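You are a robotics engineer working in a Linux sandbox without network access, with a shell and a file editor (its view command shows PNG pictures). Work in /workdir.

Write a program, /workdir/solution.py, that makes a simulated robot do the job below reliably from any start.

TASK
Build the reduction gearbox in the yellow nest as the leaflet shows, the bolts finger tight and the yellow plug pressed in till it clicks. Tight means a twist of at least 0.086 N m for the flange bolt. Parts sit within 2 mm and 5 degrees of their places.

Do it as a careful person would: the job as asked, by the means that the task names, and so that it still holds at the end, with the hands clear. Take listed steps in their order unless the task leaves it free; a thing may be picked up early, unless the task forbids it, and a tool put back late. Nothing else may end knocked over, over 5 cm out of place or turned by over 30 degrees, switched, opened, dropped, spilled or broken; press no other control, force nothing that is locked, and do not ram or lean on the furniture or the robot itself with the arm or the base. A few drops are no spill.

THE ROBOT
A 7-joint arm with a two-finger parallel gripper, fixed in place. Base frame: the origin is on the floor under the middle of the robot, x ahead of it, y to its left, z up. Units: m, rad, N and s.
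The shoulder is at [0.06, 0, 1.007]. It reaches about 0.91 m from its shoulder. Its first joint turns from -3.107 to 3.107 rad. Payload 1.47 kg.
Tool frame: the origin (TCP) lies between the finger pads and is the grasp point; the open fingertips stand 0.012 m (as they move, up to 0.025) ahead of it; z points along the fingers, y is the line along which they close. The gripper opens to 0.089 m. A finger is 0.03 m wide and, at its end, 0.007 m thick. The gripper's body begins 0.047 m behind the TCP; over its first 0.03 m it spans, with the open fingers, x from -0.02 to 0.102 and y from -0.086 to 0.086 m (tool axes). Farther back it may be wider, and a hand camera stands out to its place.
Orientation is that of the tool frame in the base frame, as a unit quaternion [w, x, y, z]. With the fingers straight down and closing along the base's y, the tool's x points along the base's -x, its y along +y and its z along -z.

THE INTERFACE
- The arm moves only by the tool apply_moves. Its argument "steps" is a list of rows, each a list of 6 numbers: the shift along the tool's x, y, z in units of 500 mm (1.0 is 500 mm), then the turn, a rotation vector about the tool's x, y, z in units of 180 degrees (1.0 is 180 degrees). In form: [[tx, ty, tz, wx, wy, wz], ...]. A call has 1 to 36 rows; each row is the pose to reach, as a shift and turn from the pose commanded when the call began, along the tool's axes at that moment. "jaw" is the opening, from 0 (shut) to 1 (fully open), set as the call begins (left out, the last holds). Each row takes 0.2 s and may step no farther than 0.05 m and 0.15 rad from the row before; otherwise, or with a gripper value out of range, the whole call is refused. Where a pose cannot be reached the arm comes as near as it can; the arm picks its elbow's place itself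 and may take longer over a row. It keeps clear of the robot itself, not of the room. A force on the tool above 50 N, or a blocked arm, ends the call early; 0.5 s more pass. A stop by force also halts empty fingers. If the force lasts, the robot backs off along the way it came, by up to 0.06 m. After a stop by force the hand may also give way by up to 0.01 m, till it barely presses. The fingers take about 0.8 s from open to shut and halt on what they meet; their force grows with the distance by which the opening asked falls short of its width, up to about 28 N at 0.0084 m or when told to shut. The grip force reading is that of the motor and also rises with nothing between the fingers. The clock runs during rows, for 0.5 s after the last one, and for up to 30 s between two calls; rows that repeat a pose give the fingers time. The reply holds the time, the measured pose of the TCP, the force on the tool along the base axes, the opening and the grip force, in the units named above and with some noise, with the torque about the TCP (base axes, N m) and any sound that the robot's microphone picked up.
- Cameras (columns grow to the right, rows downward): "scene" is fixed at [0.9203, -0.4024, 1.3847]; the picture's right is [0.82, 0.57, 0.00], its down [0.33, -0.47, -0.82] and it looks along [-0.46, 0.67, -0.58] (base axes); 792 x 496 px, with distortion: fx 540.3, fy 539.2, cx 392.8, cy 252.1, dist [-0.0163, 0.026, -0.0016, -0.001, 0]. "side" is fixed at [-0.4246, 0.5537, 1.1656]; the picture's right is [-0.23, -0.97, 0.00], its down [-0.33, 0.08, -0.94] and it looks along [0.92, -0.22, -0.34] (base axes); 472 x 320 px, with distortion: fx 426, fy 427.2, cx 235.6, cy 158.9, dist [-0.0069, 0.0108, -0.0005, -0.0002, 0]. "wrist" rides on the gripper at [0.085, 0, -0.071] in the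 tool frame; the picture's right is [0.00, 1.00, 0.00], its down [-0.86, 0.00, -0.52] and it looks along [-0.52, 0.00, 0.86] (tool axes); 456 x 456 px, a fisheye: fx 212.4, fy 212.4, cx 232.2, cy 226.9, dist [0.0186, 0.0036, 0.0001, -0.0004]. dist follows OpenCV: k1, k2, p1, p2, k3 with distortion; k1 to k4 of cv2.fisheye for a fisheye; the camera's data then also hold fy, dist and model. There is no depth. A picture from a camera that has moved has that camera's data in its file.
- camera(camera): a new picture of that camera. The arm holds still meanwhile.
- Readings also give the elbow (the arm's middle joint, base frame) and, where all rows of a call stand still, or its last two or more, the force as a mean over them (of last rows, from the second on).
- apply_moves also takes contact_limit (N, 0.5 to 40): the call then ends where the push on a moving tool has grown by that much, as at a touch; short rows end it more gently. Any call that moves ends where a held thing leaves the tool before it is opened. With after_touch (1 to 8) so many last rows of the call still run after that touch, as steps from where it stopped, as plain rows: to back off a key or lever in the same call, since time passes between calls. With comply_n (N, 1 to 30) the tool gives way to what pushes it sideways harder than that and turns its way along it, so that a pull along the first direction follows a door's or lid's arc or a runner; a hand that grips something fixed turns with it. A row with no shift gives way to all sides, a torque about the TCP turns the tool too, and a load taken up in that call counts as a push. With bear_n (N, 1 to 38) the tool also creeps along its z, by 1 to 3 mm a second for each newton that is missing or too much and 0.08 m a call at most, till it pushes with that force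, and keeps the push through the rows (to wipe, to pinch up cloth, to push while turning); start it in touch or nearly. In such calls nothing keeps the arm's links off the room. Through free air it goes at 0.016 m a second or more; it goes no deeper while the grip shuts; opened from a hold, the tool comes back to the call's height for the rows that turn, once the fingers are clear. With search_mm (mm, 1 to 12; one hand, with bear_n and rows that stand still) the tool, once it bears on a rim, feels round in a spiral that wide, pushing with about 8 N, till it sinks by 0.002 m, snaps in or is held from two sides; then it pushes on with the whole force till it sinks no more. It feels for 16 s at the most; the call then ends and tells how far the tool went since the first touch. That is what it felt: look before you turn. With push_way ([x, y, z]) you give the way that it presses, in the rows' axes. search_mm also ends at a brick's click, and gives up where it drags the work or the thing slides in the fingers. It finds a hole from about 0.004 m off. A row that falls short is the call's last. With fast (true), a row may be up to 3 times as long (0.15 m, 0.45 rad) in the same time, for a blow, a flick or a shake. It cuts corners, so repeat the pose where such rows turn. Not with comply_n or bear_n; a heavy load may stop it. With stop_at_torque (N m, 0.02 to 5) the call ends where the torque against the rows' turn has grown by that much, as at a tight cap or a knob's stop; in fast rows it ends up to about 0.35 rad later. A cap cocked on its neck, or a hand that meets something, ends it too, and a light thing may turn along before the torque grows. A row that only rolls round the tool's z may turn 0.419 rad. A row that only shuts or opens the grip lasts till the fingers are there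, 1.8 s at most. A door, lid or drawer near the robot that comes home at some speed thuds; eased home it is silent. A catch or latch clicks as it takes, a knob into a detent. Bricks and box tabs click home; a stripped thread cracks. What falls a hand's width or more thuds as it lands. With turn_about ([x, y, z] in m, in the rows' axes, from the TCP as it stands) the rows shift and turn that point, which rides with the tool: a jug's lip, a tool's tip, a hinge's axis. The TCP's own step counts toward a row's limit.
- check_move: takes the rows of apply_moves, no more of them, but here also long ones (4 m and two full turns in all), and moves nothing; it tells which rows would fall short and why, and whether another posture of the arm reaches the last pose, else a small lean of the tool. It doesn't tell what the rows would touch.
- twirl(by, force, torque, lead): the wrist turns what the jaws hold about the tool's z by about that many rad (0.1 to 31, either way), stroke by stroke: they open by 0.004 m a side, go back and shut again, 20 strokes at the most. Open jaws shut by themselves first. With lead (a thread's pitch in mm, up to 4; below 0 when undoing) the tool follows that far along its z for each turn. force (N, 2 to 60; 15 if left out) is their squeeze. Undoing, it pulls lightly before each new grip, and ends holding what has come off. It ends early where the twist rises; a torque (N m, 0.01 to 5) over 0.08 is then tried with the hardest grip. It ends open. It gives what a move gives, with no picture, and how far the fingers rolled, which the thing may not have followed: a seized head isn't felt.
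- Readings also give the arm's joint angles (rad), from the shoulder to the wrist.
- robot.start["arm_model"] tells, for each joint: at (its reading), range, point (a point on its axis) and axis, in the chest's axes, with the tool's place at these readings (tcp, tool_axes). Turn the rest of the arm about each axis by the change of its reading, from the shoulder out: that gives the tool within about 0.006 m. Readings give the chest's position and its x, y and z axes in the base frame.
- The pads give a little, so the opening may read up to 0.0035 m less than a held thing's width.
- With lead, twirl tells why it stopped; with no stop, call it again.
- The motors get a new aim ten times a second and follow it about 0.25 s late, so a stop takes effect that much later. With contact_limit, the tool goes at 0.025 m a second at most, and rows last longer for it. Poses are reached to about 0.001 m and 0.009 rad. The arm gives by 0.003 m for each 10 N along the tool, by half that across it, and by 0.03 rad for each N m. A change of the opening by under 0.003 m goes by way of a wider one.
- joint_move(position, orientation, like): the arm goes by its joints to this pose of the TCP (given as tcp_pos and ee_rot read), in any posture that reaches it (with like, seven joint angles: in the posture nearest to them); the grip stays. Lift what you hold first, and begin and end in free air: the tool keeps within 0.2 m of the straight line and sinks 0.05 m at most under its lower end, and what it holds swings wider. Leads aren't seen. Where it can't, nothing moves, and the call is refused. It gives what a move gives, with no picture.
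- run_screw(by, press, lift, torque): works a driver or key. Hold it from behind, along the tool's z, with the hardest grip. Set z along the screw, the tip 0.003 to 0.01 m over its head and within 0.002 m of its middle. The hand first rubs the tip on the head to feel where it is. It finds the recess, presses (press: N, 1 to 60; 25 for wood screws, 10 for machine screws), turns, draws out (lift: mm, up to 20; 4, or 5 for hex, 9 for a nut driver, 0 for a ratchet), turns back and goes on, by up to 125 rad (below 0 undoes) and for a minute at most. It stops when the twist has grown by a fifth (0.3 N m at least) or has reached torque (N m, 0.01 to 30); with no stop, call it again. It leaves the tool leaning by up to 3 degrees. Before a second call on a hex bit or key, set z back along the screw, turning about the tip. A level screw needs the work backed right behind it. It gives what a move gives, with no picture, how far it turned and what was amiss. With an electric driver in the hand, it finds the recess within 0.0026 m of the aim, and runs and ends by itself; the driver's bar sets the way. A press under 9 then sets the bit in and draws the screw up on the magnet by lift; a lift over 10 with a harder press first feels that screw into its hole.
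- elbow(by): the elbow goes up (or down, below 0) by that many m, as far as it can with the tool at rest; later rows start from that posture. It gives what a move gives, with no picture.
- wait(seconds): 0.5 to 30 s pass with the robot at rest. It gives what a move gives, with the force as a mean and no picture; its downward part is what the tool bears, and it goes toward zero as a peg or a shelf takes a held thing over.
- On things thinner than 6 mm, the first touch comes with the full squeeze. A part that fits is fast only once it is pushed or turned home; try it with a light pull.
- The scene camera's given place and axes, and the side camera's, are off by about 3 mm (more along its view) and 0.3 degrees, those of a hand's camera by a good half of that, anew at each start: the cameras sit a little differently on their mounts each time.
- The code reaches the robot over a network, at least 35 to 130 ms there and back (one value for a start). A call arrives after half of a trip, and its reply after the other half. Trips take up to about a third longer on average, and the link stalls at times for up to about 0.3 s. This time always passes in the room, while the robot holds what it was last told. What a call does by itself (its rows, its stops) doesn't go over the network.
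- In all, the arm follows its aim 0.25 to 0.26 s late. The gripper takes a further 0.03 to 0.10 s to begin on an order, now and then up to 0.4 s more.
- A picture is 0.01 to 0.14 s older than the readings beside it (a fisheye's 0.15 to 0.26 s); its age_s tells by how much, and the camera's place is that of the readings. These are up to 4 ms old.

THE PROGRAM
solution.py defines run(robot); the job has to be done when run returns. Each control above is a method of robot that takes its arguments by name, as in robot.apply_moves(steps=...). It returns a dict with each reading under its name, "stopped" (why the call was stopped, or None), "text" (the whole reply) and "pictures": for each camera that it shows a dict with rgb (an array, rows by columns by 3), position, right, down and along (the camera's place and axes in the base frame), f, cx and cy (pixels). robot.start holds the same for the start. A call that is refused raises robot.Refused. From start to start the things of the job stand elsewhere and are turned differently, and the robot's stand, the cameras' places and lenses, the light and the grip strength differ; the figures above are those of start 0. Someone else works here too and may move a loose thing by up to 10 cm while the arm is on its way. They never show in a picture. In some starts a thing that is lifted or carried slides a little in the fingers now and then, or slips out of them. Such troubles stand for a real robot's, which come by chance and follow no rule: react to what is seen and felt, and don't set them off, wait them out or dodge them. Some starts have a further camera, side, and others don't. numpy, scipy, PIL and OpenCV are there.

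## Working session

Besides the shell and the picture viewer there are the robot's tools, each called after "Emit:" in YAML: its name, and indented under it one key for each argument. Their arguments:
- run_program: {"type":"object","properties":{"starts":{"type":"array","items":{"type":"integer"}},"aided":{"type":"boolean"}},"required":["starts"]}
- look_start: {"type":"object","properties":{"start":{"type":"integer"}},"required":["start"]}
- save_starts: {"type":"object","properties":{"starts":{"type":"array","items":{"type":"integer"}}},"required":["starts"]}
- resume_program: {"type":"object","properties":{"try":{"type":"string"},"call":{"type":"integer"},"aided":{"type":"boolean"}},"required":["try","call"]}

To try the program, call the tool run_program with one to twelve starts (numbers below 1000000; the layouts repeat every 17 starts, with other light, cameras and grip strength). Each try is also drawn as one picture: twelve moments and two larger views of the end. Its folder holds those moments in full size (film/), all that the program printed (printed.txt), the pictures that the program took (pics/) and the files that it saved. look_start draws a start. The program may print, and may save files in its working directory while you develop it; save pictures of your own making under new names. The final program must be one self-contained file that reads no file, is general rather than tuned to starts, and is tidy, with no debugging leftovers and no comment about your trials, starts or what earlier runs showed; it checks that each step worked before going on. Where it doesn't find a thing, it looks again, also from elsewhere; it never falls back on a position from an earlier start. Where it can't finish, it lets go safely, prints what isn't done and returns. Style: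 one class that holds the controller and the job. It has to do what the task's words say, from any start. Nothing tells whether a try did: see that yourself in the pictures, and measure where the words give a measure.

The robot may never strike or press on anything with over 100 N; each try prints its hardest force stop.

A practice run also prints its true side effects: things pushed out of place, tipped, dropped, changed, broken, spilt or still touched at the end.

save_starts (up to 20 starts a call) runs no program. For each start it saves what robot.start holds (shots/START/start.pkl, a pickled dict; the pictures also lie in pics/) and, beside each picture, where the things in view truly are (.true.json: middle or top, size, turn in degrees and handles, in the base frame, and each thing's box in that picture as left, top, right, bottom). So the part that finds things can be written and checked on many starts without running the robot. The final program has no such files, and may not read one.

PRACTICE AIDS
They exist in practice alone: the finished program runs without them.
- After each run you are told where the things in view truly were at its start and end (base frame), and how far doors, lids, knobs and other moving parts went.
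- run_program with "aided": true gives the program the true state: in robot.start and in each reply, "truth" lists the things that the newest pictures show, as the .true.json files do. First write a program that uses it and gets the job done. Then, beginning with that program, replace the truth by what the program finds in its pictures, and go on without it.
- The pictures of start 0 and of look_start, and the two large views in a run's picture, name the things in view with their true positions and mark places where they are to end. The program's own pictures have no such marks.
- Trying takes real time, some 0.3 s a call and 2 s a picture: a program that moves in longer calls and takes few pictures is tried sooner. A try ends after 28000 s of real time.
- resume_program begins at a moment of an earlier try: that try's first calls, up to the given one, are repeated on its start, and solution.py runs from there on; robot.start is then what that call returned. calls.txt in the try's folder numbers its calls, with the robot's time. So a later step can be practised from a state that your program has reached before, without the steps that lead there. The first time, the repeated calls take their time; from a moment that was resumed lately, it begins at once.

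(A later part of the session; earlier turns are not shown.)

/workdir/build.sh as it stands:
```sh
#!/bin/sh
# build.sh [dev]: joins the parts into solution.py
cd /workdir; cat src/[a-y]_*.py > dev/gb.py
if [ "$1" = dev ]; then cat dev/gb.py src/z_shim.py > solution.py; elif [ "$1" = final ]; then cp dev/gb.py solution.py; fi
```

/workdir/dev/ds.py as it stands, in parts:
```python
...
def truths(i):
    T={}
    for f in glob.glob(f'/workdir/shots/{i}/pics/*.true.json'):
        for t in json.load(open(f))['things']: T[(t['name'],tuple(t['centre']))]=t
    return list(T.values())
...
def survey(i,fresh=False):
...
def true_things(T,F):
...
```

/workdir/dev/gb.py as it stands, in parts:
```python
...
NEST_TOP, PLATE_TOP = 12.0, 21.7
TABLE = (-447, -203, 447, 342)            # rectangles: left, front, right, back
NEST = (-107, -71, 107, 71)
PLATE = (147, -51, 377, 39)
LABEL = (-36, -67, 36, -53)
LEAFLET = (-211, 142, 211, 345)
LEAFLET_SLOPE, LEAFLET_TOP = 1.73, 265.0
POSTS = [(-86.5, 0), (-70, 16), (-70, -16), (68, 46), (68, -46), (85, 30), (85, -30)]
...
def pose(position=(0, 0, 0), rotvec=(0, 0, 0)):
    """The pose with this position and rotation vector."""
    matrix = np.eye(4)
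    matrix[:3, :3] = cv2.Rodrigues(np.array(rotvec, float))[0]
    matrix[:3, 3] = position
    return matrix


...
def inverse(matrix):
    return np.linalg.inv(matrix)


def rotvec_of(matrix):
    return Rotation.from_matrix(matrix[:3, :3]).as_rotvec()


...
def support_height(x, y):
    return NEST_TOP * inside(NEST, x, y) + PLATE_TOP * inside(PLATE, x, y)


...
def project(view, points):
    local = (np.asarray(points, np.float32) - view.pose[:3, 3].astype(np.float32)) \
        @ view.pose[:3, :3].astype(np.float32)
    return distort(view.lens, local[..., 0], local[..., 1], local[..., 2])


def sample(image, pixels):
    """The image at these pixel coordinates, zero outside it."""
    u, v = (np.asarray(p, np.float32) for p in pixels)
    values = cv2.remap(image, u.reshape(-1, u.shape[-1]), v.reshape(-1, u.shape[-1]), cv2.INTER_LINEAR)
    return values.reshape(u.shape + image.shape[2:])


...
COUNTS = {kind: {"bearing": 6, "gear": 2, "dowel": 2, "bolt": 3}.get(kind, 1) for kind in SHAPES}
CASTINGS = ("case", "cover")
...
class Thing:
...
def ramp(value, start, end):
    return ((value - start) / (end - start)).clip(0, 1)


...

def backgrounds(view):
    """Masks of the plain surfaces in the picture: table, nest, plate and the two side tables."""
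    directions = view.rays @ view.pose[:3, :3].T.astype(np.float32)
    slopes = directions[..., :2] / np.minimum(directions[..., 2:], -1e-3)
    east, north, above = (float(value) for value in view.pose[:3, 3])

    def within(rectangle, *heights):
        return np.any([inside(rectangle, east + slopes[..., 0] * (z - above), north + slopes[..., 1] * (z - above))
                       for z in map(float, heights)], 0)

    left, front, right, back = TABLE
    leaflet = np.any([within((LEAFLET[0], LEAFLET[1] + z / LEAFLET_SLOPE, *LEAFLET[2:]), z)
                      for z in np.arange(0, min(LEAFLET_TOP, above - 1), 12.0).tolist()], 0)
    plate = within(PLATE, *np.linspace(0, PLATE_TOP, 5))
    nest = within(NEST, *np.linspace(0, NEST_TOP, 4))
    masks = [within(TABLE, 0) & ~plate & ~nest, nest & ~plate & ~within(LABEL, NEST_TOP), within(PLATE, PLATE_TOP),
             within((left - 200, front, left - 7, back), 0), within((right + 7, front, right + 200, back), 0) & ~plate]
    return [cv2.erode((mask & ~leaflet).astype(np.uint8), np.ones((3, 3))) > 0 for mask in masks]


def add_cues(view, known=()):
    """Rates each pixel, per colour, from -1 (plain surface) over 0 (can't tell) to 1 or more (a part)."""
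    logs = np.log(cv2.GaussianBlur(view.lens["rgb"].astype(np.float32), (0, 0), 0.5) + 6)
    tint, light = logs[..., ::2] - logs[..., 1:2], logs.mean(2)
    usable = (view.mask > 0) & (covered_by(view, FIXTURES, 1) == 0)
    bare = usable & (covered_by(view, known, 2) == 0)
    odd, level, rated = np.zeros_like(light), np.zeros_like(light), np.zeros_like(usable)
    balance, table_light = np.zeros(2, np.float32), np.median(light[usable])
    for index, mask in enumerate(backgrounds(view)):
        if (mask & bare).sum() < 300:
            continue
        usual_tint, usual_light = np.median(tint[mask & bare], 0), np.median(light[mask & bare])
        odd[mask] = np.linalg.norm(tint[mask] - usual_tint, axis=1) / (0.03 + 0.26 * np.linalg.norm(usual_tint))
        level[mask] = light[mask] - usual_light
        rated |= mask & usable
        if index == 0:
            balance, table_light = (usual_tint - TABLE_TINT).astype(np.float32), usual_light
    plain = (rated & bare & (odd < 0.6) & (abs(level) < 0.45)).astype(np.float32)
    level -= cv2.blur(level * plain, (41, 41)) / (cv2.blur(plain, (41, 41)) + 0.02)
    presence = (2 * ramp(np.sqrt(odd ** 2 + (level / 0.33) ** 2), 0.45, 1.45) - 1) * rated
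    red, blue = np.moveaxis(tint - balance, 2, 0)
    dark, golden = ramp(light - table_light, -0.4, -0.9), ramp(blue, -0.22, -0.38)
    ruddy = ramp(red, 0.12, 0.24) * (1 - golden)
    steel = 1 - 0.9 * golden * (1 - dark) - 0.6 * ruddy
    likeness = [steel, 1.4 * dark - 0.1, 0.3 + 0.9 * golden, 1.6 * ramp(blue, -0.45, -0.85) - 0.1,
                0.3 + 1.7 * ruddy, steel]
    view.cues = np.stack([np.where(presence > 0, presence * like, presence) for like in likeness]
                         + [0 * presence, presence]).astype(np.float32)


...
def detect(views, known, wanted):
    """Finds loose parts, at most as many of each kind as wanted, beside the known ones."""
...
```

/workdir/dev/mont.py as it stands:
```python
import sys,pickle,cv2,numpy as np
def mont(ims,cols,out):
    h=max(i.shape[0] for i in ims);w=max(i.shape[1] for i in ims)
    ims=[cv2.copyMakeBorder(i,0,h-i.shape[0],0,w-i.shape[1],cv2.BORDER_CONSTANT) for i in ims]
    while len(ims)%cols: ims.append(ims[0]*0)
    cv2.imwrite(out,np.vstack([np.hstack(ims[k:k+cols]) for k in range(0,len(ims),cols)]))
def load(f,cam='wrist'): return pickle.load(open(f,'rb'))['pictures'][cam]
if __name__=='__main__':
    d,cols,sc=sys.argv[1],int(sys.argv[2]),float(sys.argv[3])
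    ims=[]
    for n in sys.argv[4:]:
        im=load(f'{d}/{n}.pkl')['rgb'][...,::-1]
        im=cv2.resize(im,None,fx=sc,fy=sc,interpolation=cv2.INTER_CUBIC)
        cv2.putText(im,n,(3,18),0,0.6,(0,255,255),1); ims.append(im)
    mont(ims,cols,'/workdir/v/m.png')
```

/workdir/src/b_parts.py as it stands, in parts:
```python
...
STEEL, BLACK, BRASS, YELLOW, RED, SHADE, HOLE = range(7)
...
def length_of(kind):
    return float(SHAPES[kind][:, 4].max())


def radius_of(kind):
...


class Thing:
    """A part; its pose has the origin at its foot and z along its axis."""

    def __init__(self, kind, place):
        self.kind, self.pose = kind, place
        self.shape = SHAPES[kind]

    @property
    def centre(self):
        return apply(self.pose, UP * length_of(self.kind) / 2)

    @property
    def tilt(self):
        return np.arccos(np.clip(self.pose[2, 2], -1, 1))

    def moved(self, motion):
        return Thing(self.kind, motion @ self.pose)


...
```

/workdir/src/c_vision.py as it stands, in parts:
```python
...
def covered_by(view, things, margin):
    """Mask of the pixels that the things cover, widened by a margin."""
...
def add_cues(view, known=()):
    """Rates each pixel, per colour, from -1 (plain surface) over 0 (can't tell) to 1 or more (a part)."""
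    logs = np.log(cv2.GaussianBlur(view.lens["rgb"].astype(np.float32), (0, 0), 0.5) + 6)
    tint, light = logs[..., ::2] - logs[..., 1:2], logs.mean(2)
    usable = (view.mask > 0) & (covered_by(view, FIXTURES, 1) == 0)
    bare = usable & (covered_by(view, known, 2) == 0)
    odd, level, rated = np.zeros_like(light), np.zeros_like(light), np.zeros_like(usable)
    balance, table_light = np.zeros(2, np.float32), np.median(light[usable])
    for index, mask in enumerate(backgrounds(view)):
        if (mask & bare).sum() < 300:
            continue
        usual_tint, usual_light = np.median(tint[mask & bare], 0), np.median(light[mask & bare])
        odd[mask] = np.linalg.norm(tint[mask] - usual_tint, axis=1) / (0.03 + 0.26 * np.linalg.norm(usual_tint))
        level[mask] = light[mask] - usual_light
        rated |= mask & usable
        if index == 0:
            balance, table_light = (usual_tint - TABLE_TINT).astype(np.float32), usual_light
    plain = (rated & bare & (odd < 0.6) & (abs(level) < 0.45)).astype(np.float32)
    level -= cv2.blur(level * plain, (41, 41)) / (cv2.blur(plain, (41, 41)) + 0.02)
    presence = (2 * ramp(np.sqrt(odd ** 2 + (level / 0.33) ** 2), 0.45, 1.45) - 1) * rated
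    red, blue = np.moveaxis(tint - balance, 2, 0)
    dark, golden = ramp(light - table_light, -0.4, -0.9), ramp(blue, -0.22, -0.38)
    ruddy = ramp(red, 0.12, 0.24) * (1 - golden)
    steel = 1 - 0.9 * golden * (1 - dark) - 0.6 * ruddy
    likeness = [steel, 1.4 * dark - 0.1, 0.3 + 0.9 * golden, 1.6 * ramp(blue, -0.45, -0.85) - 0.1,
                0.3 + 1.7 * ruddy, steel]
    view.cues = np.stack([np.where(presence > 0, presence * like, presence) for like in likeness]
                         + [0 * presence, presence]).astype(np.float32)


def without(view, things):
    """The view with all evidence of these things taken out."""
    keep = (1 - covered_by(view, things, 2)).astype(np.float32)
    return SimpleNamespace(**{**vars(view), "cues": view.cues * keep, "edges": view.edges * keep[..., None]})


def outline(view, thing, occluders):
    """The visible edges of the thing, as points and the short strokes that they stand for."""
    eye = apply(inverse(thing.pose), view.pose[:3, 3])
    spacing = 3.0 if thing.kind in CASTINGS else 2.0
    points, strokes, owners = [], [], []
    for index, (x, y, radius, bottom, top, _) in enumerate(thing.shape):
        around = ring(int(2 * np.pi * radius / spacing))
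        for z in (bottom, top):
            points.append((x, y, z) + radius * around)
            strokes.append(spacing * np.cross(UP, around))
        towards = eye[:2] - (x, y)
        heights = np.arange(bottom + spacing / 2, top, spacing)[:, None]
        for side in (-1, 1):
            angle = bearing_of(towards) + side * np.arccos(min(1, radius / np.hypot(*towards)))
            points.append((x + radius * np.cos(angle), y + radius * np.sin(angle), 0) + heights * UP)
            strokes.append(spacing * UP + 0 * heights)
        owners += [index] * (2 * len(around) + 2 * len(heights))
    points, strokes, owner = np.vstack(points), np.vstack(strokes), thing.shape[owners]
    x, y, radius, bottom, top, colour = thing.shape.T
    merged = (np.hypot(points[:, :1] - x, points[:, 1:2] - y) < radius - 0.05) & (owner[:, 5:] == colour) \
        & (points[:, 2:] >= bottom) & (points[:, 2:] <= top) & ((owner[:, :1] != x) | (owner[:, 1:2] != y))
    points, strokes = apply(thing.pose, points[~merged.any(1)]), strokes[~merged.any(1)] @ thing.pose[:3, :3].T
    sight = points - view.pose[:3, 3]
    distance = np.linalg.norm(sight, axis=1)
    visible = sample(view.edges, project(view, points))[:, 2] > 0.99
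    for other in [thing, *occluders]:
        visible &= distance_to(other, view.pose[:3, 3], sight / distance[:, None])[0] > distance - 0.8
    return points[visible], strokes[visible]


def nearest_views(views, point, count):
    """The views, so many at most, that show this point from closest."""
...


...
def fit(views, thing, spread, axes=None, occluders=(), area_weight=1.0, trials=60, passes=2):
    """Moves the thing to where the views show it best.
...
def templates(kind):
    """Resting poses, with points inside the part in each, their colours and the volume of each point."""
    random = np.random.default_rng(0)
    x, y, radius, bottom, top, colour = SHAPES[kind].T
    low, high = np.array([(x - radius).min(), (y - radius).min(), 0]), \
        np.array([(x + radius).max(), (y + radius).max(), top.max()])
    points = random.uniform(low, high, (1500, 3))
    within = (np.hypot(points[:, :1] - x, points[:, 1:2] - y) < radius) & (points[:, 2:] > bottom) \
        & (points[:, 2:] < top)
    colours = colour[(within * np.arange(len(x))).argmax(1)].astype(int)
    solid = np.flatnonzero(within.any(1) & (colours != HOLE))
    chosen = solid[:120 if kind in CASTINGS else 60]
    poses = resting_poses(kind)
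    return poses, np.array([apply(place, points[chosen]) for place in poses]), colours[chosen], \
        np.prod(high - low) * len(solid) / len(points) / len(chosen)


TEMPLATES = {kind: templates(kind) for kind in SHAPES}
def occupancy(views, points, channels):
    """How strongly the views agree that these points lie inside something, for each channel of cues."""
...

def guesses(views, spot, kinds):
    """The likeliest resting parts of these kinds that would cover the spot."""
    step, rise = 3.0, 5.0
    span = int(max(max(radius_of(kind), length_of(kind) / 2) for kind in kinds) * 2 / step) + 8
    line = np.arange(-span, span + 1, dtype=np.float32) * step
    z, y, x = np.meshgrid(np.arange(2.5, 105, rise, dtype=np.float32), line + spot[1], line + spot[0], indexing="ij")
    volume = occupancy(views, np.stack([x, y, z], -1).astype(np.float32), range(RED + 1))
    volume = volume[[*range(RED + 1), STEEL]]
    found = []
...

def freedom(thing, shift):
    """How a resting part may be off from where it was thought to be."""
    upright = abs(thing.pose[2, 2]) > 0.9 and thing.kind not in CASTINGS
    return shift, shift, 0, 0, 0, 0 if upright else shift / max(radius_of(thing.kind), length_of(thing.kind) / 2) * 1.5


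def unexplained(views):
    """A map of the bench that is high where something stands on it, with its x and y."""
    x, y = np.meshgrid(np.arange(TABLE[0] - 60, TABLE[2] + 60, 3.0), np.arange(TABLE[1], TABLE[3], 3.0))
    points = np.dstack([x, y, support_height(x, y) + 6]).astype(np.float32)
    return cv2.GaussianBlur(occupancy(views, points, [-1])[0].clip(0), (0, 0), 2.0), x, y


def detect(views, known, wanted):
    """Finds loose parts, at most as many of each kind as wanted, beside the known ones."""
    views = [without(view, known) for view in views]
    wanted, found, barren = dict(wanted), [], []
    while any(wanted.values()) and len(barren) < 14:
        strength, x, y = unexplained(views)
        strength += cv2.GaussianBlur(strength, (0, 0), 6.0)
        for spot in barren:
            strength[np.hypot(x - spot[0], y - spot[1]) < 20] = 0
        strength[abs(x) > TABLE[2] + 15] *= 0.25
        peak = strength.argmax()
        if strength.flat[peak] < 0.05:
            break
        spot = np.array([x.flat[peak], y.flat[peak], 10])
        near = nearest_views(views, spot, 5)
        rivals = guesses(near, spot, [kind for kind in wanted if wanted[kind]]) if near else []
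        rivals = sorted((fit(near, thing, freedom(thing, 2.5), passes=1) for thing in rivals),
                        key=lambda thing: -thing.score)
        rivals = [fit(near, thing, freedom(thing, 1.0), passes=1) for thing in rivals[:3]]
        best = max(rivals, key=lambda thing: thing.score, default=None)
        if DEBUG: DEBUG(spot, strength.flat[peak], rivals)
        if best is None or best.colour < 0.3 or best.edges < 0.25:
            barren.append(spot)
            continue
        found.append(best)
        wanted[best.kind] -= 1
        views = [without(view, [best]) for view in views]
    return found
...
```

View /workdir/v/m.png

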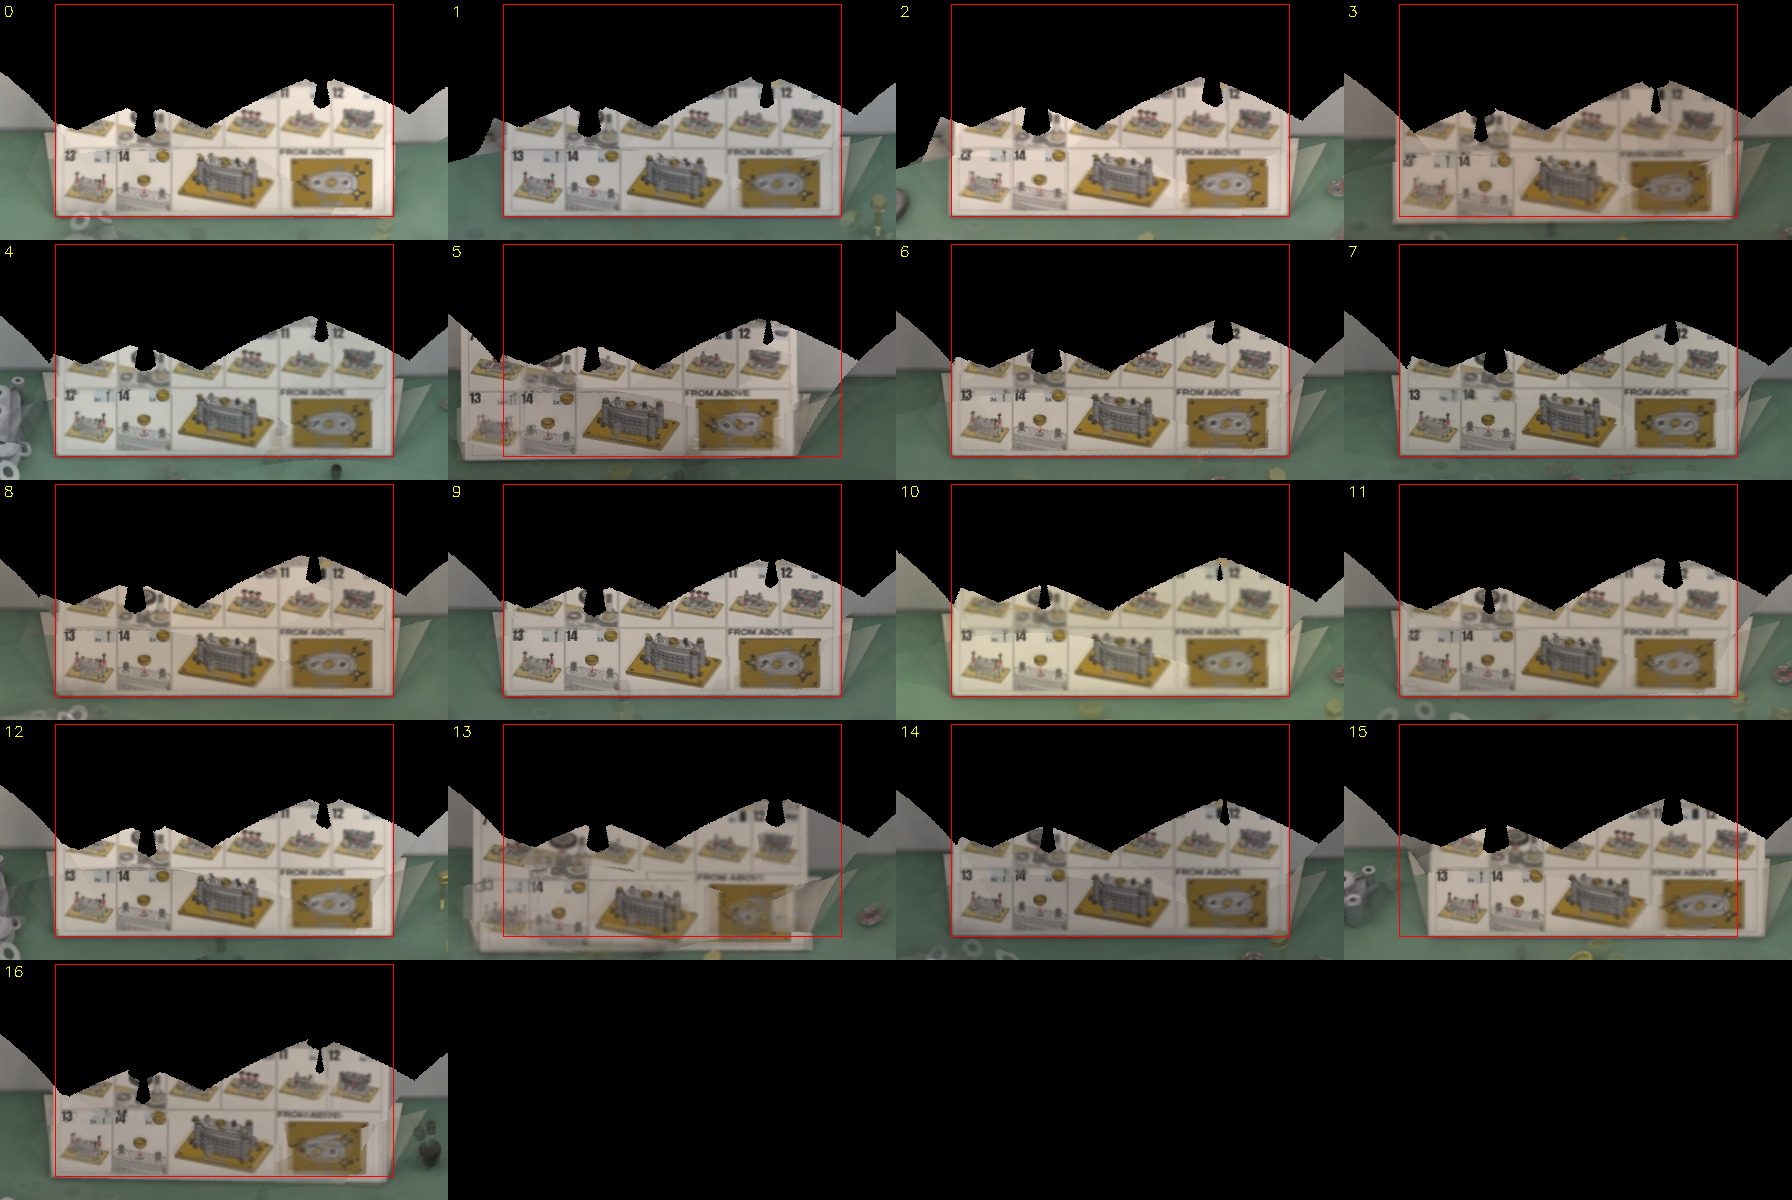

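```bash
cd /workdir; python3 - <<'E'
s=open('src/a_base.py').read()
s=s.replace("LEAFLET = (-211, 142, 211, 345)\nLEAFLET_SLOPE, LEAFLET_TOP = 1.73, 265.0","LEAFLET_WIDTH, LEAFLET_SLOPE, LEAFLET_TOP = 420.0, 1.73, 265.0")
open('src/a_base.py','w').write(s)
s=open('src/c_vision.py').read()
s=s.replace('''def backgrounds(view):
''','''def find_leaflet(views):
    """The rectangle that the leaflet's stand takes up: where no view shows the green table."""
    step = 2.0
    x, y = np.meshgrid(np.arange(-400, 400, step), np.arange(50, 300, step))
    green = np.zeros(x.shape, np.float32)
    for view in views:
        pixels = project(view, np.dstack([x, y, 0 * x]))
        logs = np.log(sample(view.lens["rgb"], pixels) + 6.0)
        green = np.maximum(green, ramp(logs[..., 1] - logs[..., 0], 0.05, 0.11) * sample(view.mask, pixels))
    border, width = 6, int(LEAFLET_WIDTH / step)
    pattern = np.ones((50, width + 2 * border), np.float32)
    pattern[border:, border:-border] = -1
    _, _, _, (column, row) = cv2.minMaxLoc(cv2.matchTemplate(green.astype(np.float32), pattern, cv2.TM_CCORR))
    left, front = float(x[0, column + border]), float(y[row + border, 0])
    return left - 4, front - 4, left + LEAFLET_WIDTH + 2, TABLE[3] + 5.0


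def backgrounds(view, stand):
''')
s=s.replace("within((LEAFLET[0], LEAFLET[1] + z / LEAFLET_SLOPE, *LEAFLET[2:]), z)","within((stand[0], stand[1] + z / LEAFLET_SLOPE, *stand[2:]), z)")
s=s.replace("nest & ~plate & ~within(LABEL, NEST_TOP), within(PLATE, PLATE_TOP),","within(NEST, NEST_TOP) & ~plate & ~within(LABEL, NEST_TOP),\n             within(PLATE, PLATE_TOP),")
s=s.replace("np.ones((3, 3))) > 0 for mask in masks]","np.ones((4, 4))) > 0 for mask in masks]")
s=s.replace("def add_cues(view, known=()):","def add_cues(view, stand, known):").replace("enumerate(backgrounds(view)):","enumerate(backgrounds(view, stand)):")
s=s.replace("odd[mask] = np.linalg.norm(tint[mask] - usual_tint, axis=1) / (0.03 + 0.26 * np.linalg.norm(usual_tint))","tolerance = 0.65 if index == 1 else 0.03 + 0.26 * np.linalg.norm(usual_tint)      # the nest glares\n        odd[mask] = np.linalg.norm(tint[mask] - usual_tint, axis=1) / tolerance")
s=s.replace("np.ones((4, 4))) > 0 for","cv2.getStructuringElement(cv2.MORPH_ELLIPSE, (5, 5))) > 0\n            for")
open('src/c_vision.py','w').write(s)
E
./build.sh
cat > dev/t27.py <<'E'
from ds import *
import gb
def dbg(spot,s,r): print('   ',spot[:2],'%.2f'%s,' | '.join('%s t%.0f %.0f c%.2f e%.2f'%(t.kind,np.degrees(t.tilt),t.score,t.colour,t.edges) for t in r))
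if os.environ.get('D'): gb.DEBUG=dbg
for i in map(int,sys.argv[1:]):
    F,m,V=survey(i); t=time.time(); st=find_leaflet(V)
    for v in V: add_cues(v,st,[])
    t1=time.time(); found=detect(V,[],COUNTS); t2=time.time()
    pickle.dump([(f.kind,f.pose) for f in found],open(f'data/found{i}.pkl','wb'))
    errs=[];bad=[]
    for th in true_things(truths(i),F):
        c=[f for f in found if f.kind==th.kind]
        f=min(c,key=lambda f:np.linalg.norm(f.centre-th.c),default=None)
        e=None if f is None else f.centre-th.c
        if f is None or np.linalg.norm(e)>2.5 or abs(np.degrees(f.tilt)-th.true_tilt)>20 or (th.kind in CASTINGS and abs(rotvec_of(inverse(th.pose)@f.pose)[2])>.03): bad.append((th.kind,th.c,th.true_tilt,e))
        else: errs.append(np.linalg.norm(e[:2]))
    miss={k:COUNTS[k]-sum(f.kind==k for f in found) for k in COUNTS}
    print(i,st[:2],'t %.1f %.1f'%(t1-t,t2-t1),'err mean %.2f max %.2f'%(np.mean(errs),max(errs)),'min c %.2f e %.2f'%(min(f.colour for f in found),min(f.edges for f in found)),'missing',{k:v for k,v in miss.items() if v},'bad',bad,[(f.kind,round(np.degrees(f.tilt))) for f in found if f.tilt>.1],flush=True)
E
D=1 python3 dev/t27.py 8 15
```

```text
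    [-219.   79.] 1.92 cover t0 29891 c0.88 e0.49 | case t0 25749 c0.94 e0.17 | cover t0 22835 c0.78 e0.12
    [-249. -131.] 1.91 case t0 25212 c0.96 e0.59 | case t0 18709 c0.80 e0.13 | gear t0 4740 c0.98 e0.09
    [-366.  169.] 1.55 gear t0 3149 c0.98 e0.55 | layshaft t90 1485 c0.85 e0.03 | layshaft t90 1364 c0.92 e0.13
    [-423. -107.] 1.54 gear t0 3455 c1.00 e0.54 | layshaft t90 1393 c0.84 e0.06 | layshaft t90 1426 c0.91 e0.06
    [357. -74.] 1.27 bearing t0 2594 c1.13 e0.50 | bearing t90 924 c0.66 e0.14 | layshaft t90 780 c0.40 e0.08
    [ 192. -134.] 1.25 layshaft t0 1802 c0.84 e0.20 | input shaft t0 1731 c0.66 e0.21 | layshaft t90 1031 c0.53 e0.09
    [ 12. -89.] 1.23 bearing t0 2253 c1.19 e0.43 | layshaft t90 1094 c0.62 e0.14 | bearing t90 903 c0.66 e0.19
    [ 300. -104.] 1.22 spacer t90 1590 c1.19 e0.29 | spacer t90 1516 c1.19 e0.26 | plug t90 1446 c0.99 e0.18
    [177.  85.] 1.21 bearing t0 2599 c1.15 e0.47 | bearing t90 883 c0.63 e0.14 | layshaft t90 299 c0.17 e0.10
    [327. 121.] 1.21 bearing t0 1949 c1.17 e0.40 | bearing t90 553 c0.63 e0.12 | layshaft t90 118 c0.14 e0.09
    [ 420. -155.] 1.20 bearing t90 619 c0.74 e0.17 | bearing t90 631 c0.71 e0.18 | layshaft t90 332 c0.34 e0.05
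    [-396.  100.] 1.06 bolt t180 375 c0.42 e0.09 | bearing t90 260 c0.33 e0.11 | bearing t90 259 c0.34 e0.14
    [ 60. -35.] 0.87 input shaft t0 2300 c0.60 e0.38 | layshaft t0 1385 c0.57 e0.19 | drive shaft t0 1125 c0.50 e0.18
    [ 171. -134.] 0.62 layshaft t0 1802 c0.84 e0.20 | layshaft t90 1031 c0.53 e0.09 | drive shaft t0 966 c0.54 e0.13
    [ -84. -176.] 0.58 dowel t0 812 c0.91 e0.52 | dowel t90 405 c0.44 e0.24
    [114.  61.] 0.58 bolt t0 883 c0.85 e0.47 | bolt t180 397 c0.66 e0.12
    [318.  19.] 0.56 drive shaft t0 1607 c0.37 e0.50
    [ 381. -137.] 0.55 dowel t0 612 c0.85 e0.53 | layshaft t90 417 c0.33 e0.10 | dowel t90 295 c0.46 e0.27
    [258. -92.] 0.48 bolt t0 2136 c1.05 e0.45 | bolt t180 1038 c0.70 e0.14
    [ 183. -116.] 0.47 layshaft t0 1802 c0.84 e0.20 | layshaft t90 1031 c0.53 e0.09 | bearing t90 778 c0.86 e0.09
    [ 429. -173.] 0.44 bearing t0 1673 c1.21 e0.46 | layshaft t90 373 c0.36 e0.07 | bearing t90 384 c0.66 e0.09
    [ 210. -125.] 0.43 layshaft t0 1669 c0.81 e0.19 | layshaft t90 1031 c0.53 e0.09 | bearing t90 765 c0.85 e0.09
    [-162.   85.] 0.43 bearing t90 98 c0.27 e0.30 | layshaft t90 97 c0.42 e0.04 | bearing t90 118 c0.37 e0.31
    [-111.   34.] 0.39 
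    [ 183. -152.] 0.36 layshaft t0 1802 c0.84 e0.20 | layshaft t90 1031 c0.53 e0.09 | bolt t180 150 c0.24 e0.09
    [-207.   37.] 0.32 layshaft t90 130 c0.35 e0.04 | layshaft t90 150 c0.50 e0.02 | bolt t86 19 c0.13 e0.13
    [ 75. -35.] 0.32 plug t90 -36 c-0.22 e0.21 | plug t90 -52 c0.13 e0.09 | bolt t180 -0 c0.00 e0.00
    [-252.   37.] 0.32 layshaft t90 89 c0.40 e0.03 | layshaft t90 83 c0.30 e0.03
    [-228.   37.] 0.31 layshaft t90 89 c0.40 e0.03 | layshaft t90 83 c0.30 e0.03
    [ 210. -146.] 0.31 layshaft t0 1678 c0.82 e0.20 | layshaft t90 1146 c0.58 e0.09
    [282.  49.] 0.30 bolt t0 1657 c0.96 e0.37 | bolt t180 695 c0.71 e0.08
    [ 288. -104.] 0.29 
8 (-212.0, 142.0) t 2.3 47.9 err mean 0.83 max 2.33 min c 0.37 e 0.29 missing {'plug': 1, 'layshaft': 1} bad [('bearing', array([ 192.6 , -132.23,    6.  ]), 0, array([166.14,  57.67,   0.  ])), ('layshaft', array([ 181.29, -135.06,   41.  ]), 0, None), ('spacer', array([-395.81,   98.04,    9.  ]), 0, array([ 696.84, -201.25,    1.5 ]))] [('spacer', 90), ('bearing', 90)]
    [-225.  -92.] 1.92 case t0 28237 c0.98 e0.59 | case t0 19993 c0.78 e0.16 | cover t0 19835 c0.70 e0.11
    [-312.  214.] 1.76 cover t0 7124 c0.79 e0.49 | cover t0 5258 c0.72 e0.23 | gear t0 1062 c0.98 e0.02
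    [-345.   67.] 1.60 gear t0 5370 c0.99 e0.63 | layshaft t90 2091 c0.87 e0.05 | layshaft t90 2080 c0.89 e0.04
    [-408.  -32.] 1.59 gear t0 4565 c0.99 e0.60 | layshaft t90 1849 c0.94 e0.08 | layshaft t0 1551 c0.91 e0.12
    [429. -47.] 1.41 input shaft t90 2705 c0.94 e0.25 | layshaft t90 1729 c0.95 e0.12 | drive shaft t94 1725 c0.80 e0.14
    [429. -83.] 1.29 bearing t0 1921 c1.18 e0.44 | layshaft t90 1409 c0.75 e0.06 | input shaft t90 1250 c0.57 e0.03
    [123. -35.] 1.27 bearing t0 2272 c1.30 e0.38 | layshaft t90 914 c0.60 e0.07 | bearing t90 915 c0.83 e0.12
    [  63. -119.] 1.24 bearing t0 2240 c0.97 e0.47 | bearing t90 1098 c0.75 e0.18 | layshaft t90 660 c0.29 e0.10
    [-159.   16.] 1.24 bearing t0 2198 c1.06 e0.44 | bearing t90 781 c0.64 e0.14 | layshaft t90 456 c0.23 e0.09
    [ 225. -119.] 1.24 bearing t0 1761 c1.01 e0.41 | bearing t90 694 c0.61 e0.15 | layshaft t90 371 c0.26 e0.08
    [ 36. 106.] 1.23 plug t90 1272 c1.19 e0.13 | plug t90 1288 c1.20 e0.14 | spacer t90 1176 c1.20 e0.25
    [210.  91.] 1.21 bearing t0 2687 c1.21 e0.46 | bearing t90 914 c0.66 e0.15 | spacer t0 435 c0.28 e0.34
    [ 129. -131.] 1.09 spacer t0 1241 c0.97 e0.59 | spacer t90 1203 c0.99 e0.31 | bolt t180 477 c0.43 e0.17
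    [408. -47.] 1.06 input shaft t90 2705 c0.94 e0.25 | layshaft t90 1726 c0.95 e0.12 | drive shaft t94 1725 c0.80 e0.14
    [-12. -20.] 1.00 layshaft t0 1148 c0.21 e0.42 | plug t180 528 c0.23 e0.29 | bolt t180 332 c0.27 e0.11
    [-51. 100.] 0.79 dowel t90 395 c0.46 e0.55 | dowel t90 396 c0.47 e0.55
    [363. -89.] 0.60 dowel t0 793 c0.82 e0.54 | dowel t90 304 c0.40 e0.15
    [129. -92.] 0.55 bolt t0 1248 c1.00 e0.45 | bolt t180 763 c0.63 e0.19 | drive shaft t0 -349 c-0.08 e0.10
    [318.  19.] 0.54 drive shaft t0 1629 c0.33 e0.51
    [ 312. -152.] 0.51 bolt t0 1543 c0.94 e0.42 | bolt t180 874 c0.67 e0.16
    [273. -80.] 0.47 bolt t0 1997 c1.04 e0.46 | bolt t180 975 c0.70 e0.15
    [ 27. 124.] 0.45 plug t90 786 c1.06 e0.17 | plug t90 746 c1.03 e0.14
    [ 54. 115.] 0.43 plug t90 1395 c1.17 e0.20 | plug t90 1416 c1.18 e0.20
    [-252. -128.] 0.37 layshaft t90 65 c0.87 e0.00 | layshaft t90 43 c0.54 e-0.01
    [18. 97.] 0.37 plug t90 1272 c1.19 e0.13 | plug t90 1288 c1.20 e0.14
    [141. -32.] 0.36 
    [45. 88.] 0.32 plug t90 1219 c1.18 e0.17 | plug t90 1227 c1.20 e0.18
    [-111.   31.] 0.31 
    [-492.  109.] 0.30 layshaft t90 -57 c0.04 e0.10 | layshaft t90 -136 c0.06 e-0.01
    [441. -29.] 0.25 layshaft t90 -13 c0.16 e-0.01
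    [-30. -11.] 0.23 layshaft t0 1148 c0.21 e0.42 | plug t0 519 c0.20 e0.32 | plug t180 528 c0.23 e0.29
    [-111.   10.] 0.23 
15 (-178.0, 140.0) t 1.6 25.3 err mean 0.65 max 2.26 min c 0.33 e 0.25 missing {'plug': 1, 'layshaft': 1} bad [('layshaft', array([-11.98, -21.36,  41.  ]), 0, None)] [('input shaft', 90), ('dowel', 90)]
```

```bash
cd /workdir; python3 - <<'E'
s=open('src/c_vision.py').read()
a=s.index('def guesses(views'); b=s.index('def freedom(')
s=s[:a]+'''def guesses(views, spot, kinds, step):
    """For each kind, its likeliest upright and other resting poses that would cover the spot."""
    rise = 5.0
    span = int(max(map(extent_of, kinds), default=0) * 2 / step) + 8
    line = np.arange(-span, span + 1) * step
    z, y, x = np.meshgrid(np.arange(2.5, 100, rise), line + spot[1], line + spot[0], indexing="ij")
    volume = occupancy(views, np.stack([x, y, z], -1).astype(np.float32), [*range(RED + 1)])[[*range(RED + 1), STEEL]]
    found = []
    for kind in kinds:
        poses, points, colours, size = TEMPLATES[kind]
        near = int(extent_of(kind) / step) + 2
        rows, columns = np.mgrid[-near:near + 1, -near:near + 1].reshape(2, -1)
        seeds = np.column_stack([spot[0] + columns * step, spot[1] + rows * step, 0 * rows])
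        seeds[:, 2] = support_height(seeds[:, 0], seeds[:, 1])
        rated = []
        for place, inner in zip(poses, points):
            cells = np.round(inner[:, :2] / step).astype(int)
            covering = np.ones((2 * span + 1,) * 2, np.uint8)
            covering[span - cells[:, 1], span - cells[:, 0]] = 0
            covering = cv2.distanceTransform(covering, cv2.DIST_L2, 3)[span + rows, span + columns] * step < 10
            layers = ((seeds[covering, 2:] + inner[:, 2]) / rise).astype(int).clip(0, len(z) - 1)
            means = volume[colours, layers, span + rows[covering, None] + cells[:, 1],
                           span + columns[covering, None] + cells[:, 0]].mean(1)
            thing = Thing(kind, pose(seeds[covering][means >= means.max() - 0.02].mean(0)) @ place)
            thing.pose[2, 3] = support_height(*thing.centre[:2]) + place[2, 3]
            thing.score = size * means.max().clip(0) ** 2
            if means.max() > 0.12:
                rated.append(thing)
        distinct = []
        for thing in sorted(rated, key=lambda thing: (thing.tilt > 0.1, -thing.score)):
            if len(distinct) < 3 and all(np.linalg.norm(rotvec_of(inverse(thing.pose) @ other.pose)) > 0.8
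                                         for other in distinct):
                distinct.append(thing)
        found += distinct
    return found


'''+s[b:]
s=s.replace("np.prod(high - low) * len(solid) / len(points) / len(chosen)","np.prod(high - low) * len(solid) / len(points)")
s=s.replace('their colours and the volume of each point."""','their colours, and its volume."""')
s=s.replace("shift / max(radius_of(thing.kind), length_of(thing.kind) / 2) * 1.5","1.5 * shift / extent_of(thing.kind)")
s=s.replace("steel = 1 - 0.9 * golden * (1 - dark) - 0.6 * ruddy","steel = 1 - (0.9 * golden * (1 - dark) + 0.6 * ruddy) * ~surfaces[1]           # steel mirrors the nest")
s=s.replace("    for index, mask in enumerate(backgrounds(view, stand)):","    surfaces = backgrounds(view, stand)\n    for index, mask in enumerate(surfaces):")
a=s.index('def without(view'); b=s.index('def outline(')
s=s[:a]+'''def without(view, things):
    """The view with all evidence of these things taken out."""
    keep = covered_by(view, things, 2) == 0
    if keep[view.mask > 0].all():
        return view
    return SimpleNamespace(**{**vars(view), "cues": view.cues * keep, "edges": view.edges * keep[..., None]})


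'''+s[b:]
a=s.index('def detect(views')
s=s[:a]+'''def identify(views, spot, kinds):
    """The part that best explains what the views show at the spot, or None."""
    rivals = guesses(views, spot, [kind for kind in kinds if kind in CASTINGS], 6.0) \\
        + guesses(views, spot, [kind for kind in kinds if kind not in CASTINGS], 3.0)
    rivals.sort(key=lambda thing: -thing.score * (3 if thing.tilt < 0.1 else 1))
    for count, shown, shift in ((9, 3, 2.5), (3, 5, 1.0)):
        rivals = [fit(views[:shown], thing, freedom(thing, shift), passes=1) for thing in rivals[:count]]
        rivals.sort(key=lambda thing: -thing.score)
    if DEBUG: DEBUG(spot, 0, rivals)
    return rivals[0] if rivals and rivals[0].colour > 0.25 and rivals[0].edges > 0.18 else None


def detect(views, known, wanted):
    """Finds loose parts, at most as many of each kind as wanted, beside the known ones."""
    views = [without(view, known) for view in views]
    wanted, found, barren = dict(wanted), [], []
    strength, x, y = unexplained(views)
    while any(wanted.values()) and len(barren) < 14:
        for spot in barren:
            strength[np.hypot(x - spot[0], y - spot[1]) < 20] = 0
        peak = strength.argmax()
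        if strength.flat[peak] < 0.1:
            break
        spot = np.array([x.flat[peak], y.flat[peak], 10])
        near = nearest_views(views, spot, 5)
        thing = identify(near, spot, [kind for kind in wanted if wanted[kind]]) if near else None
        if thing is None:
            barren.append(spot)
            continue
        found.append(thing)
        wanted[thing.kind] -= 1
        views = [without(view, [thing]) for view in views]
        strength, x, y = unexplained(views)
    return found
DEBUG=None
'''
s=s.replace('''    return cv2.GaussianBlur(occupancy(views, points, [-1])[0].clip(0), (0, 0), 2.0), x, y''','''    strength = cv2.GaussianBlur(occupancy(views, points, [-1])[0].clip(0), (0, 0), 2.0)
    return (strength + cv2.GaussianBlur(strength, (0, 0), 6.0)) * np.where(abs(x) > TABLE[2] + 15, 0.25, 1), x, y''')
open('src/c_vision.py','w').write(s)
s=open('src/b_parts.py').read()
s=s.replace('''class Thing:''','''def extent_of(kind):
    return max(radius_of(kind), length_of(kind) / 2)


class Thing:''')
open('src/b_parts.py','w').write(s)
E
./build.sh; D=1 python3 -m cProfile -s tottime dev/t27.py 8 | head -60
```

```text
    [-219.   79.] 0.00 cover t0 30255 c0.89 e0.49 | case t0 25801 c0.94 e0.16 | cover t0 22544 c0.77 e0.11
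    [-249. -131.] 0.00 case t0 25183 c0.96 e0.59 | case t0 18691 c0.78 e0.19 | case t0 17013 c0.79 e0.12
    [-366.  169.] 0.00 gear t0 3148 c0.99 e0.54 | layshaft t90 1459 c0.81 e0.05 | layshaft t0 1442 c0.90 e0.14
    [-423. -107.] 0.00 gear t0 3420 c0.98 e0.55 | layshaft t90 1448 c0.86 e0.06 | layshaft t90 1430 c0.93 e0.04
    [357. -74.] 0.00 bearing t0 2599 c1.14 e0.50 | bearing t90 941 c0.68 e0.14 | bearing t90 824 c0.66 e0.13
    [ 192. -134.] 0.00 layshaft t0 1834 c0.83 e0.20 | input shaft t0 1781 c0.68 e0.21 | bearing t0 1189 c0.83 e0.24
    [ 12. -89.] 0.00 bearing t0 2245 c1.19 e0.43 | bearing t90 873 c0.66 e0.16 | bearing t90 784 c0.70 e0.12
    [ 300. -104.] 0.00 plug t0 2130 c0.95 e0.58 | spacer t90 1592 c1.20 e0.29 | spacer t90 1506 c1.18 e0.26
    [177.  85.] 0.00 bearing t0 2589 c1.16 e0.46 | bearing t90 949 c0.67 e0.16 | bearing t90 872 c0.62 e0.15
    [327. 121.] 0.00 bearing t0 1950 c1.17 e0.40 | bearing t90 534 c0.62 e0.11 | bearing t90 509 c0.60 e0.12
    [ 420. -155.] 0.00 bearing t0 1692 c1.19 e0.46 | bearing t90 618 c0.66 e0.20 | bearing t90 581 c0.67 e0.18
    [-396.  100.] 0.00 spacer t0 1225 c1.08 e0.60 | spacer t90 1101 c0.97 e0.35 | spacer t90 1045 c0.95 e0.26
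    [ 198. -131.] 0.00 bearing t0 871 c1.04 e0.46 | bearing t90 259 c0.50 e0.09 | bearing t90 256 c0.49 e0.09
    [ 60. -35.] 0.00 input shaft t0 2770 c0.76 e0.38 | drive shaft t0 1410 c0.62 e0.18 | bolt t180 803 c0.61 e0.16
    [ -84. -176.] 0.00 dowel t0 801 c0.89 e0.52 | dowel t90 408 c0.44 e0.24 | dowel t90 408 c0.44 e0.24
    [114.  61.] 0.00 bolt t0 892 c0.88 e0.47 | bolt t180 412 c0.71 e0.12
    [318.  19.] 0.00 drive shaft t0 585 c0.23 e0.21
    [ 381. -137.] 0.00 dowel t0 586 c0.87 e0.56 | dowel t90 183 c0.36 e0.14 | dowel t90 183 c0.36 e0.14
    [258. -92.] 0.00 bolt t0 2128 c1.04 e0.45 | bolt t180 1015 c0.68 e0.14
    [-162.   85.] 0.00 drive shaft t94 31 c0.34 e0.01 | drive shaft t94 23 c0.17 e0.09
    [-162.   64.] 0.00 drive shaft t94 23 c0.17 e0.09 | drive shaft t94 19 c0.36 e-0.00
    [-111.   34.] 0.00 
    [ 75. -35.] 0.00 bolt t180 -22 c0.04 e-0.00
    [-207.   37.] 0.00 drive shaft t94 201 c0.34 e0.03 | drive shaft t94 174 c0.27 e0.05 | drive shaft t0 -35 c-0.00 e0.12
    [-252.   37.] 0.00 drive shaft t94 172 c0.30 e0.04 | drive shaft t94 154 c0.22 e0.07
    [-228.   37.] 0.00 drive shaft t94 172 c0.30 e0.04 | drive shaft t94 154 c0.22 e0.07
    [279.  46.] 0.00 bolt t0 1716 c0.91 e0.35 | bolt t180 639 c0.63 e0.06
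    [-492.  109.] 0.00 
    [-273. -170.] 0.00 drive shaft t94 128 c0.84 e0.21 | drive shaft t94 95 c1.09 e0.05
8 (-212.0, 142.0) t 2.1 17.1 err mean 0.86 max 2.30 min c 0.76 e 0.20 missing {} bad [('layshaft', array([ 181.29, -135.06,   41.  ]), 0, array([-0.33, -0.25, -4.5 ])), ('drive shaft', array([316.99,  19.15,  54.  ]), 0, array([-566.14, -183.5 ,  -45.68]))] [('drive shaft', 94)]
         2756551 function calls (2740130 primitive calls) in 21.016 seconds

   Ordered by: internal time

   ncalls  tottime  percall  cumtime  percall filename:lineno(function)
    13735    1.987    0.000    1.987    0.000 {remap}
    11254    1.701    0.000    1.701    0.000 gb.py:114(distort)
    74501    1.636    0.000    1.636    0.000 {method 'reduce' of 'numpy.ufunc' objects}
       58    1.497    0.026    5.383    0.093 gb.py:682(guesses)
     2011    1.027    0.001    1.202    0.001 gb.py:379(cast)
      775    0.967    0.001    2.796    0.004 gb.py:518(outline)
     1512    0.888    0.001    3.442    0.002 gb.py:574(sums)
      252    0.791    0.003    1.916    0.008 gb.py:510(without)
       79    0.755    0.010    4.088    0.052 gb.py:670(occupancy)
     6045    0.609    0.000    1.527    0.000 gb.py:128(project)
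    18967    0.434    0.000    0.465    0.000 _methods.py:98(_clip)
      351    0.426    0.001    0.675    0.002 gb.py:462(within)
    74544    0.413    0.000    0.413    0.000 {method 'reshape' of 'numpy.ndarray' objects}
       12    0.403    0.034    2.033    0.169 gb.py:478(add_cues)
     1236    0.348    0.000    2.370    0.002 gb.py:398(silhouette)
    75027    0.317    0.000    0.317    0.000 {method 'astype' of 'numpy.ndarray' objects}
     8478    0.277    0.000    0.884    0.000 numeric.py:1556(cross)
    16433    0.265    0.000    0.399    0.000 function_base.py:26(linspace)
     5751    0.257    0.000    0.268    0.000 shape_base.py:380(stack)
     9630    0.246    0.000    0.467    0.000 _linalg.py:557(inv)
     7545    0.225    0.000    0.225    0.000 gb.py:78(inside)
      216    0.223    0.001    8.030    0.037 gb.py:593(fit)
    50930    0.217    0.000    0.326    0.000 numeric.py:1420(normalize_axis_tuple)
     3400    0.193    0.000    0.193    0.000 {distanceTransform}
    25446    0.152    0.000    0.544    0.000 numeric.py:1482(moveaxis)
```

```bash
cd /workdir; python3 - <<'E'
s=open('src/c_vision.py').read()
s=s.replace('''            if len(distinct) < 3 and all(np.linalg.norm(rotvec_of(inverse(thing.pose) @ other.pose)) > 0.8
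                                         for other in distinct):''','''            if all(np.linalg.norm(rotvec_of(inverse(thing.pose) @ other.pose)) > 0.8
                   or thing.tilt + other.tilt < 0.1 and kind not in CASTINGS for other in distinct) \\
                    and sum(other.tilt > 0.1 or kind in CASTINGS for other in distinct) < 2 + (kind in CASTINGS):''')
s=s.replace('''    if DEBUG: DEBUG(spot, 0, rivals)
    return rivals[0] if rivals and rivals[0].colour > 0.25 and rivals[0].edges > 0.18 else None
''','''    if DEBUG: DEBUG(spot, 0, rivals)
    if not rivals or rivals[0].score < 200:
        return None
    best = rivals[0]
    if best.edges < 0.4:                                      # it may lean on something
        leaning = fit(views, best, (2, 2, 2, 0.1, 0.1, 0.05), trials=200)
        best = leaning if leaning.score > 1.15 * best.score else best
    return best if best.colour > 0.25 and best.edges > 0.22 else None
''')
s=s.replace("((9, 3, 2.5), (3, 5, 1.0))","((10, 3, 2.5), (3, 5, 1.0))")
open('src/c_vision.py','w').write(s)
E
./build.sh; (OMP_NUM_THREADS=1 python3 dev/t27.py 0 1 2 3 4 5 6 7 8 > /tmp/a.txt 2>&1 &  OMP_NUM_THREADS=1 python3 dev/t27.py 9 10 11 12 13 14 15 16 > /tmp/b.txt 2>&1; wait; cat /tmp/a.txt /tmp/b.txt)
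```

```text
0 (-212.0, 142.0) t 1.7 17.3 err mean 0.83 max 2.37 min c 0.41 e 0.30 missing {} bad [] []
1 (-212.0, 144.0) t 1.3 16.4 err mean 0.71 max 2.05 min c 0.66 e 0.23 missing {} bad [('cover', array([-236.86,   45.05,   27.  ]), 0, array([ 2.17, -2.08,  0.  ])), ('input shaft', array([ 67.97, -62.98,  56.  ]), 0, array([202.43, -83.77, -29.04])), ('layshaft', array([ 269.54, -147.01,   29.  ]), 0, array([-393.41,  179.26,  -11.81])), ('drive shaft', array([316.82,  19.18,  54.  ]), 0, array([-248.85,  -82.19,    2.  ])), ('spacer', array([-127.25,   31.67,    9.  ]), 0, array([-362.49,   73.38,    1.5 ]))] [('layshaft', 8), ('spacer', 90)]
2 (-212.0, 140.0) t 1.3 12.5 err mean 0.76 max 2.48 min c 0.36 e 0.34 missing {'dowel': 1} bad [('dowel', array([ 12.43, -59.15,  23.  ]), 0, array([315.36,   2.67, -12.  ]))] []
3 (-218.0, 130.0) t 1.1 14.1 err mean 0.82 max 2.38 min c 0.50 e 0.32 missing {'drive shaft': 1} bad [('drive shaft', array([316.72,  19.11,  54.  ]), 0, None)] []
4 (-214.0, 144.0) t 1.1 12.7 err mean 0.53 max 1.11 min c 0.38 e 0.29 missing {} bad [('case', array([-134.44, -105.6 ,   13.  ]), 0, array([-0.46, -2.67,  0.  ])), ('cover', array([-290.74,  177.94,   27.  ]), 0, array([2.39, 1.14, 0.  ]))] []
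5 (-268.0, 138.0) t 1.2 14.6 err mean 0.51 max 2.40 min c 0.36 e 0.27 missing {} bad [('case', array([-238.9 , -104.31,   13.  ]), 0, array([ 0.9 , -2.43,  0.  ]))] []
6 (-214.0, 142.0) t 1.2 12.8 err mean 0.66 max 1.95 min c 0.38 e 0.28 missing {} bad [] []
7 (-214.0, 144.0) t 1.2 13.9 err mean 0.73 max 2.14 min c 0.44 e 0.31 missing {} bad [] []
8 (-212.0, 142.0) t 1.2 18.2 err mean 0.86 max 2.30 min c 0.36 e 0.37 missing {'bearing': 1, 'layshaft': 1} bad [('bearing', array([ 192.6 , -132.23,    6.  ]), 0, array([166.12,  57.68,   0.  ])), ('layshaft', array([ 181.29, -135.06,   41.  ]), 0, None)] []
9 (-214.0, 144.0) t 1.6 14.7 err mean 0.68 max 2.03 min c 0.41 e 0.32 missing {} bad [] []
10 (-214.0, 142.0) t 1.5 22.2 err mean 0.70 max 2.25 min c 0.35 e 0.29 missing {'drive shaft': 1} bad [('cover', array([ -50.08, -132.94,   27.  ]), 0, array([ 1.59, -2.22,  0.  ])), ('layshaft', array([ 185.39, -123.76,   12.  ]), 90, array([-181.56,  -32.42,  -14.32])), ('drive shaft', array([316.92,  19.06,  54.  ]), 0, None)] [('dowel', 90), ('layshaft', 126), ('bolt', 86)]
11 (-212.0, 142.0) t 1.1 12.8 err mean 0.70 max 1.83 min c 0.29 e 0.33 missing {} bad [] []
12 (-214.0, 140.0) t 1.1 17.4 err mean 0.60 max 1.94 min c 0.32 e 0.37 missing {'spacer': 1, 'layshaft': 1} bad [('cover', array([-307.74,  175.63,   27.  ]), 0, array([2.47, 1.29, 0.  ])), ('layshaft', array([  54.54, -109.74,   12.  ]), 90, None), ('spacer', array([  75.06, -133.06,    9.  ]), 0, None)] []
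13 (-252.0, 124.0) t 1.3 13.0 err mean 0.78 max 2.25 min c 0.31 e 0.29 missing {'dowel': 1} bad [('dowel', array([-17.96, -58.85,  23.  ]), 0, array([263.02, -55.26, -12.  ]))] []
14 (-214.0, 142.0) t 1.1 14.8 err mean 0.77 max 2.05 min c 0.42 e 0.31 missing {} bad [('cover', array([-264.4,   66.4,   27. ]), 0, array([ 1.16, -2.31,  0.  ]))] []
15 (-178.0, 140.0) t 1.2 12.2 err mean 0.67 max 2.30 min c 0.34 e 0.25 missing {} bad [] [('input shaft', 90), ('dowel', 90)]
16 (-218.0, 136.0) t 1.2 13.6 err mean 0.76 max 2.42 min c 0.34 e 0.33 missing {} bad [] []
```

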